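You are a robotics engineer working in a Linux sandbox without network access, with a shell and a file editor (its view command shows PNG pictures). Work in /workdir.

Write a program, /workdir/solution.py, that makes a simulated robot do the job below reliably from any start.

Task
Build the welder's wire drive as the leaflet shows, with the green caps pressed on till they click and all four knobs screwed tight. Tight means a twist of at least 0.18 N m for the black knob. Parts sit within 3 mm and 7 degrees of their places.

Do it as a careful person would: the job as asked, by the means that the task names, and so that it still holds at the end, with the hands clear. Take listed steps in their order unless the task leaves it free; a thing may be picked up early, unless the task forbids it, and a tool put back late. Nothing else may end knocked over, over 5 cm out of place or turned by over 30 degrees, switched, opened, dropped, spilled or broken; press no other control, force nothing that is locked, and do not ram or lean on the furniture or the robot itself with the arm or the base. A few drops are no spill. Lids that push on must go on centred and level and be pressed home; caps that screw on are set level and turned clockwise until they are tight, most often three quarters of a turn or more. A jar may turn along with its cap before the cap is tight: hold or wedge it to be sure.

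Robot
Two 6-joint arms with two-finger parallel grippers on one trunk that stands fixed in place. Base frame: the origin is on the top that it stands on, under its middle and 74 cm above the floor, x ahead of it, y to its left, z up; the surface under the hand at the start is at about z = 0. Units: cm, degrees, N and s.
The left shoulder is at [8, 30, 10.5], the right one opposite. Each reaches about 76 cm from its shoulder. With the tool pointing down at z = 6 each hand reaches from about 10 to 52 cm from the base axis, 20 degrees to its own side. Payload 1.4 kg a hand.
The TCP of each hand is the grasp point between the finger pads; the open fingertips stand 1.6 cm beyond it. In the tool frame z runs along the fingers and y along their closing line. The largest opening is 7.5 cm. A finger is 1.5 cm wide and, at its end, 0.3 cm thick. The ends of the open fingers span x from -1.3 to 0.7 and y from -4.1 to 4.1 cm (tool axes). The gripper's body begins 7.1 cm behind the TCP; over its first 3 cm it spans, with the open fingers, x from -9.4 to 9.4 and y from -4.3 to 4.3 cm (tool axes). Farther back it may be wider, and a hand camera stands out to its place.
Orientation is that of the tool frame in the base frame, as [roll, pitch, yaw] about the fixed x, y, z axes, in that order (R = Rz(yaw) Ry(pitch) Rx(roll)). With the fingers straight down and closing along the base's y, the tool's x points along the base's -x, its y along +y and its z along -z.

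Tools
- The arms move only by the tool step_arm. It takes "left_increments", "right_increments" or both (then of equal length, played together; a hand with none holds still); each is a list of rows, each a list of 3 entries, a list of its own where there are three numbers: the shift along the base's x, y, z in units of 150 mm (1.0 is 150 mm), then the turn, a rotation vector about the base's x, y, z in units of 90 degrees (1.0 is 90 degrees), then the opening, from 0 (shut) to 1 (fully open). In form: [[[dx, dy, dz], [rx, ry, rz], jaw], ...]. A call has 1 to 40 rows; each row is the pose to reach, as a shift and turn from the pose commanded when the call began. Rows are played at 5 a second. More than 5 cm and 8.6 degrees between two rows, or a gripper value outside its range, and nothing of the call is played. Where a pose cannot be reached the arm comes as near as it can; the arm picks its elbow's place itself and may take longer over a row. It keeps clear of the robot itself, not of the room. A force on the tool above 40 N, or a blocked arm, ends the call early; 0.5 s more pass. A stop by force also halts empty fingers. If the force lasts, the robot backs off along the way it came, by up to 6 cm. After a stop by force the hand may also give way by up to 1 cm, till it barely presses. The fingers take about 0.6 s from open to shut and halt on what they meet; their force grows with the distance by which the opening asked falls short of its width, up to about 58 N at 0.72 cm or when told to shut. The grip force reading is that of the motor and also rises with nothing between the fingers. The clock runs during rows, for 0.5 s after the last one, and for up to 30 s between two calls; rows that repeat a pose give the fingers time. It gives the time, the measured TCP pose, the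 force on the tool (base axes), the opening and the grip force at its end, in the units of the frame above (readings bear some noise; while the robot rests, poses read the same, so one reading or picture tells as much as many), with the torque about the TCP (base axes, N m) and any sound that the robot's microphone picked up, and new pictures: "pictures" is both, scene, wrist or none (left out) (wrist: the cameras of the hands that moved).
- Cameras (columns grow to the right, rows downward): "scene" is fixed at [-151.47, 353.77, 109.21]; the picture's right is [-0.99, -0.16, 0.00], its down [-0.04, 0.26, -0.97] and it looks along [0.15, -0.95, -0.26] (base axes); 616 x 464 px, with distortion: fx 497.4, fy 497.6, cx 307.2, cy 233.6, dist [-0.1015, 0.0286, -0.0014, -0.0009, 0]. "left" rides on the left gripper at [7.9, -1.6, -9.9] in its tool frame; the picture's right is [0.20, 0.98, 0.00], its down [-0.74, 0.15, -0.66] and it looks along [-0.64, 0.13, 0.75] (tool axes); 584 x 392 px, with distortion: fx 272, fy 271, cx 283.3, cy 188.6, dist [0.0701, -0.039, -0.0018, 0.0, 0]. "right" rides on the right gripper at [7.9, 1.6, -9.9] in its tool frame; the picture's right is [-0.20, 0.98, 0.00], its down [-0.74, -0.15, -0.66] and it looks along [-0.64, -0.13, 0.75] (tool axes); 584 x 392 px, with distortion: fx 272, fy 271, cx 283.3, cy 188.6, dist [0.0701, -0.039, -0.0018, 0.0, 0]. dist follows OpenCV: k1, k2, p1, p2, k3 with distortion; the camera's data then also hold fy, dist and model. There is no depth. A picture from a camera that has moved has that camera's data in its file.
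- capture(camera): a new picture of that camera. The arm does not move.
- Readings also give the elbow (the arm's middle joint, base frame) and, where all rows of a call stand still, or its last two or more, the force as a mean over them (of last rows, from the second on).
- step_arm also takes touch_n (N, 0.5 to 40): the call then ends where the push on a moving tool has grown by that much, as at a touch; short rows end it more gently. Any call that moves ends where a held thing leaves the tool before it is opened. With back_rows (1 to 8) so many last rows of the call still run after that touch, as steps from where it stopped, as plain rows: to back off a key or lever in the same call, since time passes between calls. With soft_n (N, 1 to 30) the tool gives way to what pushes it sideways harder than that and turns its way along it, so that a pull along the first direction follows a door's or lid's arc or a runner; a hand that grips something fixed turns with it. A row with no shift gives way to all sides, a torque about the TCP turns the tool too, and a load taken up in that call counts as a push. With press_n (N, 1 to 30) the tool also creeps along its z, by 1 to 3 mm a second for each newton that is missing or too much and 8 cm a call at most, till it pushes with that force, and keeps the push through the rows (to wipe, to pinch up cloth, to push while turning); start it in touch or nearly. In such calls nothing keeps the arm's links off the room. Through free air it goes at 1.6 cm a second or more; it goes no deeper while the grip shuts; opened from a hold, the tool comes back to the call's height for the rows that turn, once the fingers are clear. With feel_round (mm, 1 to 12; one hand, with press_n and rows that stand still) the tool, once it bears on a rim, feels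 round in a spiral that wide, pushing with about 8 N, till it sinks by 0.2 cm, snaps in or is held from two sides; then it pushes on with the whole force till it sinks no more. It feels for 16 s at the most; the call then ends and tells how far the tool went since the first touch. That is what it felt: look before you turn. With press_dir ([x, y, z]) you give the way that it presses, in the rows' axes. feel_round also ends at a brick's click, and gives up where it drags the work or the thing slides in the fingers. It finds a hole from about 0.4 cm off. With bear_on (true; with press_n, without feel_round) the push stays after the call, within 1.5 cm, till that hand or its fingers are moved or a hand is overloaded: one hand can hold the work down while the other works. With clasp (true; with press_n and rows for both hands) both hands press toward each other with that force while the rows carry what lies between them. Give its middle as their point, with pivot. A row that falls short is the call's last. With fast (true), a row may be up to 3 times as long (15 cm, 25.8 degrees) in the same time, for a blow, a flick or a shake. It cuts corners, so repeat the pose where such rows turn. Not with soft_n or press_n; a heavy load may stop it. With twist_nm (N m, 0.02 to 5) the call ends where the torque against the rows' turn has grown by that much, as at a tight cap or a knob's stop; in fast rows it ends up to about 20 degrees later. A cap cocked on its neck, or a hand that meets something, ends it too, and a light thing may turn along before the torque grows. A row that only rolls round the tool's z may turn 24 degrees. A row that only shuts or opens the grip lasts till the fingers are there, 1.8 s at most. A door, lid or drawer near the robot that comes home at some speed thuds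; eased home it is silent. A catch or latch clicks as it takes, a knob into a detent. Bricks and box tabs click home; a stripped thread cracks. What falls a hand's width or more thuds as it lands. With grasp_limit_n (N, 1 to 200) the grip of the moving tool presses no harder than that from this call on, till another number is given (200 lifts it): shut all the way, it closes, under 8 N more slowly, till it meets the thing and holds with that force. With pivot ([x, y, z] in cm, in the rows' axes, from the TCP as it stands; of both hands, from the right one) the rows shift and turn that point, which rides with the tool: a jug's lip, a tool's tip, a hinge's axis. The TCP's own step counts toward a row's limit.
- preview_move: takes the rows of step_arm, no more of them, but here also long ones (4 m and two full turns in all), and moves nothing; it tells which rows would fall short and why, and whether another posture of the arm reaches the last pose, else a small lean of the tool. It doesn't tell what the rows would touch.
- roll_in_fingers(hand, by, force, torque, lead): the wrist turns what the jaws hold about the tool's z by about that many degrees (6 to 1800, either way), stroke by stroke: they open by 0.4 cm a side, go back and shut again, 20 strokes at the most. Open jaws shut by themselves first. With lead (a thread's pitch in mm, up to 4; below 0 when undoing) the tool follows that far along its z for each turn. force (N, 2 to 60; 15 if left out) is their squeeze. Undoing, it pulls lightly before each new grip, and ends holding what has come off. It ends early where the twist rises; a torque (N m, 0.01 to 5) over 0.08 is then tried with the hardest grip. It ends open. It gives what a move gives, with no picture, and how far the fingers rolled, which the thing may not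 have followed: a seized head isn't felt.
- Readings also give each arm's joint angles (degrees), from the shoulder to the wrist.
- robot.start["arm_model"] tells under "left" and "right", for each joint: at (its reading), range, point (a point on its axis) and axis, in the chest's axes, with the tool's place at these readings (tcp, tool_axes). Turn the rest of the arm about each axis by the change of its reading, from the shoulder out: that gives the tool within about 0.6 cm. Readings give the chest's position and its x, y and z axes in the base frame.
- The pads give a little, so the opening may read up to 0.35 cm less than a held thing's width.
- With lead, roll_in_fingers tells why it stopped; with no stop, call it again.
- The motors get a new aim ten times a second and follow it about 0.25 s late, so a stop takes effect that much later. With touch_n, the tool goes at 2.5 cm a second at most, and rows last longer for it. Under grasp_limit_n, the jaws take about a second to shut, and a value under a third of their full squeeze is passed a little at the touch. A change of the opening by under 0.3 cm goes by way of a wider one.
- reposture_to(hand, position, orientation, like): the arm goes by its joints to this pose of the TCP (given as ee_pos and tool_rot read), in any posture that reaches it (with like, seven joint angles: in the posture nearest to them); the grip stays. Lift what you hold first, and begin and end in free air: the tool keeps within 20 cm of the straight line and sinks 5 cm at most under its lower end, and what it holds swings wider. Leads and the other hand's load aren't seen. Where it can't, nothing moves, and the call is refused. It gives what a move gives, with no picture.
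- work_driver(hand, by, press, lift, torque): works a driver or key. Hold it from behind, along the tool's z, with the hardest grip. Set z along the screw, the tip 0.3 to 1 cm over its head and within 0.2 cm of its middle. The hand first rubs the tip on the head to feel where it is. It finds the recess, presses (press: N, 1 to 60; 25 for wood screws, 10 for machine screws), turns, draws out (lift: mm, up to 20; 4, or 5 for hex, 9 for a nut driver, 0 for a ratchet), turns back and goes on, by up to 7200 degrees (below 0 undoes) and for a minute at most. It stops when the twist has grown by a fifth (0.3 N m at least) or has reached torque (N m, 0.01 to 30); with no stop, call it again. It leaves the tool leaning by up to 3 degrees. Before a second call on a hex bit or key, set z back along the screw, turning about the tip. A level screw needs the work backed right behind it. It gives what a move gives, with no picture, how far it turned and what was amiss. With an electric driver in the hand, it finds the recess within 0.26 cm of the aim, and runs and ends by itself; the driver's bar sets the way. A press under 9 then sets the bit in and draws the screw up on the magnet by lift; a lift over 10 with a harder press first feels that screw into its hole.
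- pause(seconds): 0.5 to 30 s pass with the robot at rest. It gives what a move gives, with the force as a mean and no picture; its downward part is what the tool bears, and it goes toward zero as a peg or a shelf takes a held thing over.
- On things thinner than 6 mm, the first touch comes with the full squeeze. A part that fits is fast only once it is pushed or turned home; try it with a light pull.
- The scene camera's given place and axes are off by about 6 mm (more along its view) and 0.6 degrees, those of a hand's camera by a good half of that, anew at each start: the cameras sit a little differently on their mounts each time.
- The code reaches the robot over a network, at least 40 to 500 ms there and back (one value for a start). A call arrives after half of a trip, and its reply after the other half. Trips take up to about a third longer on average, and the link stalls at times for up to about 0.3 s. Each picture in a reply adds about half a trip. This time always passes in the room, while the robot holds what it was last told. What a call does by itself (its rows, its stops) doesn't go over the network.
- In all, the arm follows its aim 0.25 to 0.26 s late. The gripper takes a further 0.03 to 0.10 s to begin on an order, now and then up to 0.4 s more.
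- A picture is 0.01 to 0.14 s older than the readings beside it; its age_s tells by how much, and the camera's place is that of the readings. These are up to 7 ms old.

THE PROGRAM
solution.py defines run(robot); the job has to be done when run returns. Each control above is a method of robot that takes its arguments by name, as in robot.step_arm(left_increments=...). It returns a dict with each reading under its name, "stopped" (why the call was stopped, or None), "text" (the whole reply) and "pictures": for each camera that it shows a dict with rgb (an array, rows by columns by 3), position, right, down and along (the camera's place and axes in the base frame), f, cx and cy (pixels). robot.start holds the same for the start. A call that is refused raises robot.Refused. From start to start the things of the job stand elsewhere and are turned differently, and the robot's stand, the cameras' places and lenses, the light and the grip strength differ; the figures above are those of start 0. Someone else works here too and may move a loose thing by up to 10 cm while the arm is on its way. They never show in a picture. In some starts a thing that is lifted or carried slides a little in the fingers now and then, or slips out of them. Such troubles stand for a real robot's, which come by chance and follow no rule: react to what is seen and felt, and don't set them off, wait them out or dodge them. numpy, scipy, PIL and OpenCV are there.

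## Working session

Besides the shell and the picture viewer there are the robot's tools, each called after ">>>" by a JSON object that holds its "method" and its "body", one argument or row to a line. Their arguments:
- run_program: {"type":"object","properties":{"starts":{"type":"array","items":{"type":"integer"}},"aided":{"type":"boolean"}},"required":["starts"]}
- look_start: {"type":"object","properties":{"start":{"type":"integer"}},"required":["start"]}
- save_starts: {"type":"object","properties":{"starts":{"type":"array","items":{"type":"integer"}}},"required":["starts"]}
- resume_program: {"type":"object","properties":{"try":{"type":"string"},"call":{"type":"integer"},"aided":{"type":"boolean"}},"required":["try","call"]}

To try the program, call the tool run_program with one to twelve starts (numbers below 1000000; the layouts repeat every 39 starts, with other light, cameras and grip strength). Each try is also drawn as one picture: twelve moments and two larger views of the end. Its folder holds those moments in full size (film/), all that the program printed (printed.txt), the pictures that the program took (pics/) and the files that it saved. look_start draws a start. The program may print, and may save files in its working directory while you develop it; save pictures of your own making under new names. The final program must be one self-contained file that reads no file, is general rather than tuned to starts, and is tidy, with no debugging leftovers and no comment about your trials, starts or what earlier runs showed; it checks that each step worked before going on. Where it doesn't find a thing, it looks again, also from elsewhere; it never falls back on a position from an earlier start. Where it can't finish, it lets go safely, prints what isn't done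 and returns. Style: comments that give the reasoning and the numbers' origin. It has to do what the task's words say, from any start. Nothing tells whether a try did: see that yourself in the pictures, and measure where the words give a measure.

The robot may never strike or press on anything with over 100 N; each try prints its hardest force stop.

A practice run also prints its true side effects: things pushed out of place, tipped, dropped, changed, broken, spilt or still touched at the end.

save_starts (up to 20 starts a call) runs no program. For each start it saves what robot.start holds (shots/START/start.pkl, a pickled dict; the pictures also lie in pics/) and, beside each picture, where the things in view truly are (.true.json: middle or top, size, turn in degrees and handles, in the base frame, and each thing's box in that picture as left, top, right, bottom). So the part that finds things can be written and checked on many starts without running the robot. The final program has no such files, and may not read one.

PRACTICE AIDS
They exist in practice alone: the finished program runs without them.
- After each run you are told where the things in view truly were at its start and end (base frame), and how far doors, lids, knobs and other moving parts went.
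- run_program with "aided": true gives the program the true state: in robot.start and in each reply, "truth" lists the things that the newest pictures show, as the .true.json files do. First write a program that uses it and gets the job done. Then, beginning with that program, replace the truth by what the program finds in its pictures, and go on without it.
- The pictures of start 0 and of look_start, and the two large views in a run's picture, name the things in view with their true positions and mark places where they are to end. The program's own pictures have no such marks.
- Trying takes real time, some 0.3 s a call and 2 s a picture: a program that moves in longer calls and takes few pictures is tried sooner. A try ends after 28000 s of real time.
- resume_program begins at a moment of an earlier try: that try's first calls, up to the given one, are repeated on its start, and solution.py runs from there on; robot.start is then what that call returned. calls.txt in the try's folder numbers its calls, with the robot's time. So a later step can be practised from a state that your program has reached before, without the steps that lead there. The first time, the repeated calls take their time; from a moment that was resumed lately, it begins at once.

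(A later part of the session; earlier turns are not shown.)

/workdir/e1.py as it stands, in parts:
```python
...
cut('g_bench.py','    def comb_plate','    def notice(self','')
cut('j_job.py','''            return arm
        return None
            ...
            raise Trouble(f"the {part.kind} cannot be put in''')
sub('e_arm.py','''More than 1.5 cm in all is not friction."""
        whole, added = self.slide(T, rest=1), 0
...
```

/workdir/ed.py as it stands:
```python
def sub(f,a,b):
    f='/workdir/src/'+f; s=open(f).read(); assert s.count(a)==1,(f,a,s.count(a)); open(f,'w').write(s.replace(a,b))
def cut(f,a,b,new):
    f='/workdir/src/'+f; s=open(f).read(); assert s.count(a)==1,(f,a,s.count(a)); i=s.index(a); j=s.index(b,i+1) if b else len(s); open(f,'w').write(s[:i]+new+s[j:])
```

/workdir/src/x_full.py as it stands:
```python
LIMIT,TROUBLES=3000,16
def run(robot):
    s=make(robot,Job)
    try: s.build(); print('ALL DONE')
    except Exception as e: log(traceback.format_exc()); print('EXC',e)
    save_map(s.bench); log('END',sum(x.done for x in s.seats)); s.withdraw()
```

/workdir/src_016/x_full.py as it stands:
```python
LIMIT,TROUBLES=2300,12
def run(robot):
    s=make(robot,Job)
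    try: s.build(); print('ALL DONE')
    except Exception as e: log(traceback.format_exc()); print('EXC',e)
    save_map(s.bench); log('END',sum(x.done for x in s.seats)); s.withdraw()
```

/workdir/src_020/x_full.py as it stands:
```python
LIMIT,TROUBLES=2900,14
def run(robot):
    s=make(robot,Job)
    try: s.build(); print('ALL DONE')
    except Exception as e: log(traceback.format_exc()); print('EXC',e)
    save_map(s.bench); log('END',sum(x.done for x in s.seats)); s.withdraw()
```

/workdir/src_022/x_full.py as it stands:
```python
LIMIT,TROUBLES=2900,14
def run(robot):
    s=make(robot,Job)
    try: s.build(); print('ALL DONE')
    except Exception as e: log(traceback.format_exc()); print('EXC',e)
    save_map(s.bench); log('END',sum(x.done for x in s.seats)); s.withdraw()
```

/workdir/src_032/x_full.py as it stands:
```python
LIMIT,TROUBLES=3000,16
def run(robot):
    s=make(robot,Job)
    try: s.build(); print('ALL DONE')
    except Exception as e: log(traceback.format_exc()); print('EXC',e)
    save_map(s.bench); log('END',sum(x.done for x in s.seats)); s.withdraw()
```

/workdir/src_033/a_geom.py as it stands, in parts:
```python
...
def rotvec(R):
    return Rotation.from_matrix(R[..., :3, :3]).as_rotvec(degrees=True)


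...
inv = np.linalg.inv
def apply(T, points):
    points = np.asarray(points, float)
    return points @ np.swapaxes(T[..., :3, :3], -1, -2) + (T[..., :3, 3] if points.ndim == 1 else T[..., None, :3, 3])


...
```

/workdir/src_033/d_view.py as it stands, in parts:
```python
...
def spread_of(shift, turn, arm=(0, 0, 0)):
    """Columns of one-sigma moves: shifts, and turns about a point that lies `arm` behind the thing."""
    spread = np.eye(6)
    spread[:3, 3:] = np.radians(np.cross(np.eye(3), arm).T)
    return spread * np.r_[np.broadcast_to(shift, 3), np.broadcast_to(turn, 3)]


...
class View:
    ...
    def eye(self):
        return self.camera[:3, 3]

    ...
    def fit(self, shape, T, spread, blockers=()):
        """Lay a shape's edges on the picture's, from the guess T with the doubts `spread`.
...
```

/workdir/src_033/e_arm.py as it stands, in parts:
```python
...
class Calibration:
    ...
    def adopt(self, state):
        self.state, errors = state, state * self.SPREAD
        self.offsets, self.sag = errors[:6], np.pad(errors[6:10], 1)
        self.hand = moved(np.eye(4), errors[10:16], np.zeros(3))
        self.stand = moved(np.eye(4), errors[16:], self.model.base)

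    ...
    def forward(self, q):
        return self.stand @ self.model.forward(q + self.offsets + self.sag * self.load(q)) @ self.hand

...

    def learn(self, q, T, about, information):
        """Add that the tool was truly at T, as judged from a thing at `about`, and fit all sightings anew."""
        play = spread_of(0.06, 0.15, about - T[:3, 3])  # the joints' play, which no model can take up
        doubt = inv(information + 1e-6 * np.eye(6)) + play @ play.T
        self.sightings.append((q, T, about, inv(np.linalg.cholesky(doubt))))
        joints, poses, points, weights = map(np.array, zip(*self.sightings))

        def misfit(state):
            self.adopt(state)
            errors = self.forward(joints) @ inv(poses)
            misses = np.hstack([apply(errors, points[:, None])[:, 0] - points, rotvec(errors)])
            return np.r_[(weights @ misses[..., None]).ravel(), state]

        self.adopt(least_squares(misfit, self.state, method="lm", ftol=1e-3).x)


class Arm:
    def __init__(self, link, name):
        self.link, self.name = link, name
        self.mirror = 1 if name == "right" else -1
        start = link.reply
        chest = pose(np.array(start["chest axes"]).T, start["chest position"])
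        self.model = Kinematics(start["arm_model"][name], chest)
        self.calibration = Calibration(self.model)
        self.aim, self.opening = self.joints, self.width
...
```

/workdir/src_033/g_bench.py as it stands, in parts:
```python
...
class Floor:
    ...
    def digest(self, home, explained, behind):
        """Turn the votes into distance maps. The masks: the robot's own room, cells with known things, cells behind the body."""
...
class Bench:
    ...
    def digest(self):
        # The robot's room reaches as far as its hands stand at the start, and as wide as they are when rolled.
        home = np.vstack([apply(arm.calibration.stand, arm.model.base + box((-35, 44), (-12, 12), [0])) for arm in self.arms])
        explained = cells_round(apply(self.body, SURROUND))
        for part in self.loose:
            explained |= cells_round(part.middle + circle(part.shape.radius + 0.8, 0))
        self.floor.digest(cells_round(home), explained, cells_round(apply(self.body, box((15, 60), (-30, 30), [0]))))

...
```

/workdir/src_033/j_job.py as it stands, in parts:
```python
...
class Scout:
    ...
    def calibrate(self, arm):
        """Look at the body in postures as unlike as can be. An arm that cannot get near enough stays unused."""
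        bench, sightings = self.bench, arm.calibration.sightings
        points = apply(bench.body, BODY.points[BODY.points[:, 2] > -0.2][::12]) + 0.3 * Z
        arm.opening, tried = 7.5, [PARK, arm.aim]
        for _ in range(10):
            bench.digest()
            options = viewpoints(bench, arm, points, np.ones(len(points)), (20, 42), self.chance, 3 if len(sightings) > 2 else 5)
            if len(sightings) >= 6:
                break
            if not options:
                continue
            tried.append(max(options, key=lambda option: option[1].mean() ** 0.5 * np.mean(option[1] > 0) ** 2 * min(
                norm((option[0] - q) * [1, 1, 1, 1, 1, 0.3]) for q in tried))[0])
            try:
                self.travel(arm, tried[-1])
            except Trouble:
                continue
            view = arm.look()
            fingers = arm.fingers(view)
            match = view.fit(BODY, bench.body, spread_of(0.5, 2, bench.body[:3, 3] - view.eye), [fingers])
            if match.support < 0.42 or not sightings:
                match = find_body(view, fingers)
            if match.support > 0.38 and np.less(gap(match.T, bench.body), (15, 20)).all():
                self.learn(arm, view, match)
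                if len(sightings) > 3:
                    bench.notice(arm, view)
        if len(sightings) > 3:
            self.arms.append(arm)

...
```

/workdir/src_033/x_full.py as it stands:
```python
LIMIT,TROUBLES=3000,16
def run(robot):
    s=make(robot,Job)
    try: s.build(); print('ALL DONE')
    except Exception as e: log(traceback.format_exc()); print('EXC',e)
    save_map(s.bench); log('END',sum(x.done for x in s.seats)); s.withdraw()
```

```bash
cd /workdir && python - <<'E'
from ed import *
cut('e_arm.py','    def learn(self, q, T, about, information):','class Arm:','''    def fit(self, sightings):
        """Adopt the state that best explains these sightings. Gives half the sum of the squared misfits, in sigmas."""
        joints, poses, points, weights = map(np.array, zip(*sightings))

        def misfit(state):
            self.adopt(state)
            errors = self.forward(joints) @ inv(poses)
            misses = np.hstack([apply(errors, points[:, None])[:, 0] - points, rotvec(errors)])
            return np.r_[(weights @ misses[..., None]).ravel(), state]

        best = least_squares(misfit, self.state, method="lm", ftol=1e-3)
        self.adopt(best.x)
        return best.cost

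    def learn(self, q, T, about, information):
        """Add that the tool was truly at T, as judged from a thing at `about`, and fit all sightings anew."""
        play = spread_of(0.06, 0.15, about - T[:3, 3])  # the joints' play, which no model can take up
        doubt, sightings = inv(information + 1e-6 * np.eye(6)) + play @ play.T, self.sightings
        sightings.append((q, T, about, inv(np.linalg.cholesky(doubt))))
        # Sound sightings cost about 3 each. While they are few, a single stray one would spoil the fit.
        if self.fit(sightings) > 60 and 2 < len(sightings) < 8:
            del sightings[min(range(len(sightings)), key=lambda n: self.fit(sightings[:n] + sightings[n + 1:]))]
            self.fit(sightings)


''')
sub('j_job.py','        for _ in range(10):\n            bench.digest()','        for _ in range(12):\n            bench.digest()')
E
sed -n 40,75p src/e_arm.py; cat src/h_ways.py src/i_grasps.py
```

```text
            torques.append(0.0981 * np.sum(np.cross(Z, lever) * (frame[..., :3, :3] @ model.axes[joint]), -1))
        return np.stack(torques, -1)

    def forward(self, q):
        return self.stand @ self.model.forward(q + self.offsets + self.sag * self.load(q)) @ self.hand

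    def inverse(self, T, rough=False):
        q = self.model.inverse(inv(self.stand) @ T @ inv(self.hand)) - self.offsets
        return q if rough else q - self.sag * self.load(q)

    def fit(self, sightings):
        """Adopt the state that best explains these sightings. Gives half the sum of the squared misfits, in sigmas."""
        joints, poses, points, weights = map(np.array, zip(*sightings))

        def misfit(state):
            self.adopt(state)
            errors = self.forward(joints) @ inv(poses)
            misses = np.hstack([apply(errors, points[:, None])[:, 0] - points, rotvec(errors)])
            return np.r_[(weights @ misses[..., None]).ravel(), state]

        best = least_squares(misfit, self.state, method="lm", ftol=1e-3)
        self.adopt(best.x)
        return best.cost

    def learn(self, q, T, about, information):
        """Add that the tool was truly at T, as judged from a thing at `about`, and fit all sightings anew."""
        play = spread_of(0.06, 0.15, about - T[:3, 3])  # the joints' play, which no model can take up
        doubt, sightings = inv(information + 1e-6 * np.eye(6)) + play @ play.T, self.sightings
        sightings.append((q, T, about, inv(np.linalg.cholesky(doubt))))
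        # Sound sightings cost about 3 each. While they are few, a single stray one would spoil the fit.
        if self.fit(sightings) > 60 and 2 < len(sightings) < 8:
            del sightings[min(range(len(sightings)), key=lambda n: self.fit(sightings[:n] + sightings[n + 1:]))]
            self.fit(sightings)


class Arm:


# ----------------------------------------------------------------------------
# Planning: ways through free air, and places to look from.
# ----------------------------------------------------------------------------
PARK = np.array([0, -29, 84, 50, 90, 0.0])  # joint angles with the hand high up and drawn in
STRETCHED = 40  # with the elbow straighter than this, the calibration is off by a cm or more


@functools.lru_cache(maxsize=None)
def trunk_balls(other):
    """The feet of the arms and of the mast between them, that mast, and the other arm, which is parked whenever this one works."""
    feet = np.vstack([box([x], side * other.model.base[1] + np.array([-y, y]), [z])
                      for side in (1, -1) for x, y, z in ((6, 6.9, 3), (2.6, 4.4, 0.5))] + [circle(1.3, 1.7, 4)])
    mast = box([-1.5], [0], np.arange(7, 60, 4))
    points, radii = other.balls(PARK, 7, as_read=True)
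    return np.vstack([feet, mast, points[radii > 1]]), np.r_[[4.4] * len(feet), [3.9] * len(mast), radii[radii > 1] + 1.5]


def own_room(bench, arm, postures, width):
    """The clearance from the rest of the robot, which it guards by its readings. The sizes are fitted to its refusals."""
    points, radii = arm.balls(postures, width + 1.2, as_read=True)
    trunk, sizes = trunk_balls(bench.arms[arm is bench.arms[0]])
    rest = np.hstack([points[:, :4], np.broadcast_to(trunk, (len(points), *trunk.shape))])
    moving = np.r_[ELBOW + 2:HAND, HAND:len(radii) - COARSE:3, -COARSE:0]  # a third of the fine finger balls will do
    apart = np.array([cdist(one[moving], other) for one, other in zip(points, rest)])
    apart[:, radii[moving] < 0.8, 4:12] += 1.0  # it lets the fingers' blades come that much nearer to the arms' feet
    return (apart - radii[moving, None] - np.r_[radii[:4], sizes]).min((1, 2))


def free_room(bench, arm, postures, width):
    """The least clearance of the arm, and of what it holds, in each posture."""
    points, radii = arm.bulk(postures, round(width))
    if arm.held:
        load = apply(arm.calibration.forward(postures) @ inv(arm.hold), arm.held.shape.corners[::5])
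        points, radii = np.hstack([points, load]), np.r_[radii, np.zeros(load.shape[1])]
    room = np.minimum(bench.clearance(points, reach=8), bench.floor.above_ground(points)) - radii
    return np.minimum(room.min(1), own_room(bench, arm, postures, round(width)) + 0.5)


def plan_way(bench, arm, end, width, room=2.5):
    """The corners of a short way to a posture that keeps `room` from everything, except near its ends.

    The wrist cannot keep the fingers upright high above the table, so the way rises at the shoulder.
    """
    start, rise = arm.aim, -np.eye(6)[1]
    ways = [[start + a * rise, end + b * rise, end] for a, b in sorted(itertools.product((0, 7, 15, 26), repeat=2), key=sum)]
    for a, b, drawn_in in itertools.product((7, 18), (7, 18), ((10, 65, 80), (-15, 60, 65))):
        ways.append([start + a * rise, *(np.r_[q[0], drawn_in, 90, q[5] / 2] for q in (start, end)), end + b * rise, end])
    shortfalls = []
    for way in ways:
        postures = np.vstack([np.linspace(a, b, int(abs((b - a) / [3, 3, 3, 6, 6, 12]).max()) + 2)
                              for a, b in zip([start] + way, way)])
        clear, tips = free_room(bench, arm, postures, width), arm.model.forward(postures)[:, :3, 3]
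        wanted = np.min([clear[n] - 0.4 + 0.25 * np.linalg.norm(tips - tips[n], axis=1) for n in (0, -1)], 0)
        shortfalls.append((np.minimum(wanted, room) - clear).max() + 99 * (arm.model.margin(np.array(way[1:])).min() < 0))
        if shortfalls[-1] <= 0:
            return way
    if min(shortfalls) > 0.6 * room and end is not PARK:
        raise Trouble(f"no free way for the {arm.name} arm")
    return ways[np.argmin(shortfalls)]


def viewpoints(bench, arm, points, weights, distances, chance, room=3.0):
    """Random free postures that look at these points, with how well each sees each point (0 for not at all)."""
    count = 1500
    aims = points[chance.choice(len(points), count, p=weights / weights.sum())]
    leans = np.c_[heading(aims - arm.base), -chance.uniform(-10, 55, count), chance.normal(0, 12, count)]
    tools = np.tile(np.eye(4), (count, 1, 1))
    tools[:, :3, :3] = (Rotation.from_euler("ZYX", leans, degrees=True).as_matrix() @ DOWN
                        @ Rotation.from_rotvec(np.outer(chance.uniform(-115, 115, count), Z), degrees=True).as_matrix())
    # The aim goes into that half of the picture which the fingers leave free.
    ahead = apply(arm.mount, np.outer(chance.uniform(*distances, count), unit((0, -0.22, 1))))
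    tools[:, :3, 3] = aims - apply(tools, ahead[:, None])[:, 0]
    postures = arm.calibration.inverse(tools)
    steep = unit(apply(tools, arm.mount[:3, 3]) - aims)[:, 2] > 0.55
    chosen = np.flatnonzero((arm.model.margin(postures) > 4) & steep & (postures[:, 2] > STRETCHED))[:120]
    if len(chosen):
        chosen = chosen[free_room(bench, arm, postures[chosen], arm.opening) > room][:50]
    fingers = gripper(round(arm.opening), arm.mirror), np.eye(4)
    free = ~grown(np.pad(arm.view.seen_from(arm.mount).silhouette(*fingers)[1:-1, 1:-1], 1, constant_values=True), 14)
    result = []
    for n in chosen:
        view = arm.view.seen_from(tools[n] @ arm.mount)
        shown = view.sample(free, points, False) & view.shows(points, [(BULK, bench.body, 0)])
        result.append((postures[n], shown * np.minimum(distances[0] * 1.3 / np.linalg.norm(points - view.eye, axis=1), 1) ** 3))
    return result


# ----------------------------------------------------------------------------
# Planning: how to hold a part, and by way of which places on the table it gets to its seat.
# ----------------------------------------------------------------------------
HOVER = 4.5  # the hand waits this far behind a grasp, where its camera sees the whole part
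LIFT = 1.2  # a part waits this far above its post or frame
HOP = 2.0  # the cost of picking a part up once more; all other costs are weighed against this


def backed(tool, distance):
    return shifted(tool, -distance * tool[..., :3, 2])


class Holds:
    """All holds in which only the pads touch a kind of part. Each is the tool's pose in the part's frame."""

    def __init__(self, kind):
        found = []
        for point, line, width, (x, depth), risk in PINCHES[kind] + [(*pinch, (0, 0.35), 3) for pinch in MAKESHIFTS.get(kind, [])]:
            balls = np.vstack([hand_balls(width + extra) for extra in (0.3, 1.5)])
            for y, pitch in itertools.product([line, -line][:1 + (len(likenesses(kind)) == 1)], np.arange(0, 360, 7.5)):
                z = rot(y, pitch) @ (np.cross(y, X) if y[2] else -Z)
                hold = pose(np.c_[np.cross(y, z), y, z], point) @ pose(None, (-x, 0, depth - TIP))
                if (SHAPES[kind].distance(apply(hold, balls[:, :3])) > balls[:, 3]).all():
                    found.append((hold, width, risk, balls))
        self.poses, self.widths, self.risks, balls = map(np.array, zip(*found))
        self.grasps = likenesses(kind)[:, None] @ self.poses
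        ups = (rests(kind)[:, None, None] @ self.grasps)[..., 2, :]
        heights = np.einsum("rlhi,hbi->rlhb", ups[..., :3], balls[..., :3]) + ups[..., 3:]
        self.above_table = (heights > 1.3 * balls[..., 3]).all(-1)
        # A part let go with a tilt of up to 15 degrees falls into its rest, so one hold can stand in for its neighbours.
        y, z = self.poses[:, :3, 1], self.poses[:, :3, 2]
        tilts = np.degrees(np.arccos(np.clip(z @ z.T, -1, 1)))
        self.swaps = np.where((y @ y.T > 0.99) & (self.risks == self.risks[:, None]) & (tilts < 16), (tilts / 9) ** 2, np.inf)


holds = functools.lru_cache(maxsize=None)(Holds)


def tightness(slack):
    """The cost of having only this share of the room that is wanted."""
    return np.where(slack > 0.1, np.maximum(1.6 / (abs(slack) + 0.1) - 0.5, 0), np.inf)


def strain(arm, tools, lift, fussy=False):
    """The cost of tool poses for their lean, their reach and the nearness of joint limits, on the way there too."""
    postures = arm.calibration.inverse(np.array([tools, shifted(tools, lift * Z), backed(tools, HOVER * (not fussy))]), rough=True)
    lean = np.degrees(np.arccos(np.clip(-tools[..., 2, 2], -1, 1))) / 47  # a little beyond this the camera grazes the table
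    far = np.maximum(np.linalg.norm(tools[..., :2, 3] - arm.base[:2], axis=-1) - 35, 0) / 25
    stretch = np.maximum(STRETCHED - postures[..., 2].min(0), 0) / 9
    return tightness(arm.model.margin(postures).min(0) / 11) + lean ** 8 + stretch ** 2 + (lean ** 2 + far ** 2) * (1 + 5 * fussy)


def crowding(bench, arm, tools, opening, part, hover=0.0):
    """The cost of tool poses for the nearness of other things and of mishaps, and whether the robot might refuse each.

    The hand's corners stand out of its balls, so coarser balls want more room.
    """
    points, radii = arm.bulk(arm.calibration.inverse(tools), round(opening, 1))
    if hover:  # on the way down the blades stay in their own track, but the rest of the hand does not
        points = np.hstack([points] + [points[:, radii > 1.3] - way * tools[:, None, :3, 2] for way in (hover / 2, hover)])
        radii = np.r_[radii, np.tile(radii[radii > 1.3], 2)]
    room = bench.clearance(points, part, reach=7) - bench.caution * (radii + np.minimum(0.3 * radii, 0.35))
    own = np.min([own_room(bench, arm, arm.calibration.inverse(backed(tools, way)), round(opening)) for way in {0, hover}], 0)
    sunk = np.maximum((1.3 * radii - bench.floor.above_ground(points, margin=0.5)) * (1 + radii), 0).max(1)
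    shy = sum(5 * np.exp(-np.sum(((tools - tool) * [1.6, 1.6, 1.6, 0.3]) ** 2, (1, 2))) for tool in bench.mishaps)
    return (tightness((room / np.minimum(0.2 + 0.25 * radii, 0.7)).min(1)) + tightness(np.maximum(own - 0.5, 0.13 + own / 20))
            + np.where(sunk < 0.9 / bench.caution ** 2, 7 * sunk, np.inf) + shy), own < 1.5


def stance(bench, arm, part, T, hold, width, lift, fussy=False):
    """The cost, tool pose and opening of the best way to have a part at the pose T in this hold."""
    tools, hover = T @ likenesses(part.kind) @ hold, HOVER * (not fussy)
    costs, options = strain(arm, tools, lift, fussy), []
    tools, costs = tools[costs < np.inf], costs[costs < np.inf]
    for extra, risk in ([(0.6, 0)] if fussy else [(1.5, 0), (0.8, 1.2)]) if len(tools) else []:
        crowded, doubtful = crowding(bench, arm, tools, width + extra, part, hover)
        options += zip(costs + risk + crowded, tools, itertools.repeat(width + extra), doubtful)
    for cost, tool, opening, doubtful in sorted(options, key=lambda option: option[0]):
        if cost < np.inf and (not doubtful or arm.may_pass([backed(tool, way) for way in np.linspace(hover, 0, 5)], opening)):
            return cost, tool, opening
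    return np.inf, None, None


def stroke(bench, arms, knob, opening):
    """The arm that can turn a knob farthest in one go, and its tool poses, clockwise. Far out, a slight lean helps."""
    # With the tips 3.1 cm above the plate, the pads cover the knob's lobes all its way down.
    pinch, options = apply(bench.body, apply(inv(bench.body), knob.middle) * [1, 1, 0] + 3.5 * Z), []
    for arm, lean in itertools.product(arms, (0, 2, 4, 6)):
        tools = pose(rot(unit(np.cross(pinch - arm.base, Z)), lean), pinch) @ spins(-8, -360) @ pose(DOWN, (TIP - 0.4) * Z)
        free = arm.model.margin(arm.calibration.inverse(tools)) > 3
        if free.any():
            free &= crowding(bench, arm, tools, opening - 0.4, knob)[0] < np.inf
            order = np.roll(np.arange(len(free)), -np.argmin(free))
            longest = max(np.split(order, np.flatnonzero(~free[order])), key=len)[1:]
            options.append((len(longest) * (1 - lean / 9), arm, tools[longest]))
    merit, arm, tools = max(options, key=lambda option: option[0], default=(0, None, None))
    if merit < 2.5:
        raise Trouble("no hand can turn the knob")
    return arm, tools


def places(bench, arms, part):
    """Poses in which a part could be set down on free, even ground near each arm and between them, with their rests."""
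    floor, radius = bench.floor, part.shape.radius
    even = (abs(floor.board) > radius + 1.5) & (depth_in(floor.unknown) < -radius - 2) & (CELLS[..., 0] > 10)
    cells = (CELLS + BOARD_HEIGHT * (floor.board > 0)[..., None] * Z)[::5, ::5][even[::5, ::5]]
    room = np.min([bench.clearance(cells + z * Z, part, reach=10) for z in (1, 6)], 0)
    awkward = [np.maximum(abs(np.linalg.norm(cells - arm.base, axis=1) - 30) - 5, 0) / 3 for arm in arms]
    spots = []
    for drawback in awkward + [sum(awkward)]:
        merit = np.minimum(room, 9) - drawback - 99 * (room < radius + 2)
        for _ in range(3 if len(cells) else 0):
            spots.append(np.argmax(merit))
            merit[np.linalg.norm(cells - cells[spots[-1]], axis=1) < 9] -= 20
    found = [(pose(None, cells[spot]) @ spin @ rest, n) for spot in set(spots) for n, rest in enumerate(rests(part.kind))
             for spin in spins(360 if part.kind in ROUND and abs(rest[2, 2]) > 0.9 else 45)]
    return [np.array(column) for column in zip(*found)] if found else (np.zeros((0, 4, 4)), np.zeros(0, int))


def least_strain(arms, kind, poses, allowed, lift, fussy=False):
    """The strain of the best likeness, for each pose of a part, each arm and each hold."""
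    grasps = holds(kind).grasps
    at, like, hold = np.nonzero(allowed & (np.einsum("pi,lhi->plh", poses[:, 2, :3], grasps[..., :3, 2]) < -0.48))
    costs = np.full((len(poses), len(arms), grasps.shape[1]), np.inf)
    for n, arm in enumerate(arms):
        np.minimum.at(costs[:, n], (at, hold), strain(arm, poses[at] @ grasps[like, hold], lift, fussy))
    return costs


class Route:
    """The cheapest way of a part to its seat, or with no seat just into a hand.

    Stops on the table pass it to the other hand or set it upright. The first hop is made by `arm`, which opens to
    `opening` and takes the part in `hold`, where it is `width` wide. It lets go at the pose `drop`, where the part
    then has the pose `stop`. Both are None if there is no stop.
    """

    def __init__(self, bench, arms, part, seat):
        self.bench, self.arms, self.part, self.seat, self.stances = bench, arms, part, seat, {}
        # The measured height is less sure than that the part lies on the table or on a board.
        bottom = apply(part.T, part.shape.corners)[:, 2].min()
        level = bottom if bottom > 1.6 else BOARD_HEIGHT * (bottom > BOARD_HEIGHT / 2)
        # The nodes: the seat, where the part lies, and then the stops.
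        self.poses = np.array([seat.pose(bench.body) if seat else part.T, shifted(part.T, (level - bottom) * Z)])
        self.costs, risks = least_strain(arms, part.kind, self.poses, True, 1), holds(part.kind).risks
        self.costs[0] = least_strain(arms, part.kind, self.poses[:1], risks < 3, seat.entry + LIFT, fussy=True) if seat else 0
        self.cost = self.solve()
        if seat and self.cost >= self.costs[0].min() + self.costs[1].min() + 2 * HOP + 0.5:
            poses, numbers = places(bench, arms, part)
            self.poses = np.vstack([self.poses, poses])
            self.costs = np.vstack([self.costs, least_strain(arms, part.kind, poses, holds(part.kind).above_table[numbers], 3)])
            self.cost = self.solve()

    def stance(self, node, arm, hold):
        if node == 0 and not self.seat:
            return 0, None, None
        held, lift = holds(self.part.kind), self.seat.entry + LIFT if node == 0 else 1 if node == 1 else 3
        return stance(self.bench, self.arms[arm], self.part, self.poses[node], held.poses[hold], held.widths[hold], lift, node == 0)

    def solve(self):
        """Find the best way by strain alone, add the crowding along it, which is slow to reckon, and repeat until it stays best."""
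        held = holds(self.part.kind)
        for _ in range(400):
            value = np.full(len(self.poses), np.inf)
            seating = self.costs[0] + 3 * held.risks * bool(self.seat)
            for _ in range(5):
                arriving = self.costs + value[:, None, None]
                arriving[1] = np.inf
                stopping = arriving.min(0)[:, None] + held.swaps
                leaving = self.costs + np.minimum(seating, stopping.min(2)) + held.risks + HOP
                value[1:] = leaving[1:].min((1, 2))
            if value[1] == np.inf:
                break
            way, node = [], 1
            while node and len(way) < 10:
                arm, hold = np.unravel_index(leaving[node].argmin(), leaving[node].shape)
                swap = stopping[arm, hold].argmin()
                direct = seating[arm, hold] <= stopping[arm, hold, swap]
                way += [(node, arm, hold), (0, arm, hold) if direct else (arriving[:, arm, swap].argmin(), arm, swap)]
                node = way[-1][0]
            if all(key in self.stances for key in way):
                (_, arm, hold), (node, _, _) = way[:2]
                self.arm, self.width = self.arms[arm], held.widths[hold]
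                _, tool, self.opening = self.stances[way[0]]
                self.hold = inv(self.poses[1]) @ tool
                self.stop, self.drop = (self.poses[node], self.stances[way[1]][1]) if node else (None, None)
                return value[1]
            for key in set(way) - set(self.stances):
                self.stances[key] = self.stance(*key)
                self.costs[key] = self.stances[key][0]
        return np.inf
```

```bash
cd /workdir && ./mk.sh src/x_full.py && cp -r src src_034 && df -h . | tail -1 && du -sh runs
```

```text
/dev/vda        252G   15G   68G  18% /
13G	runs
```

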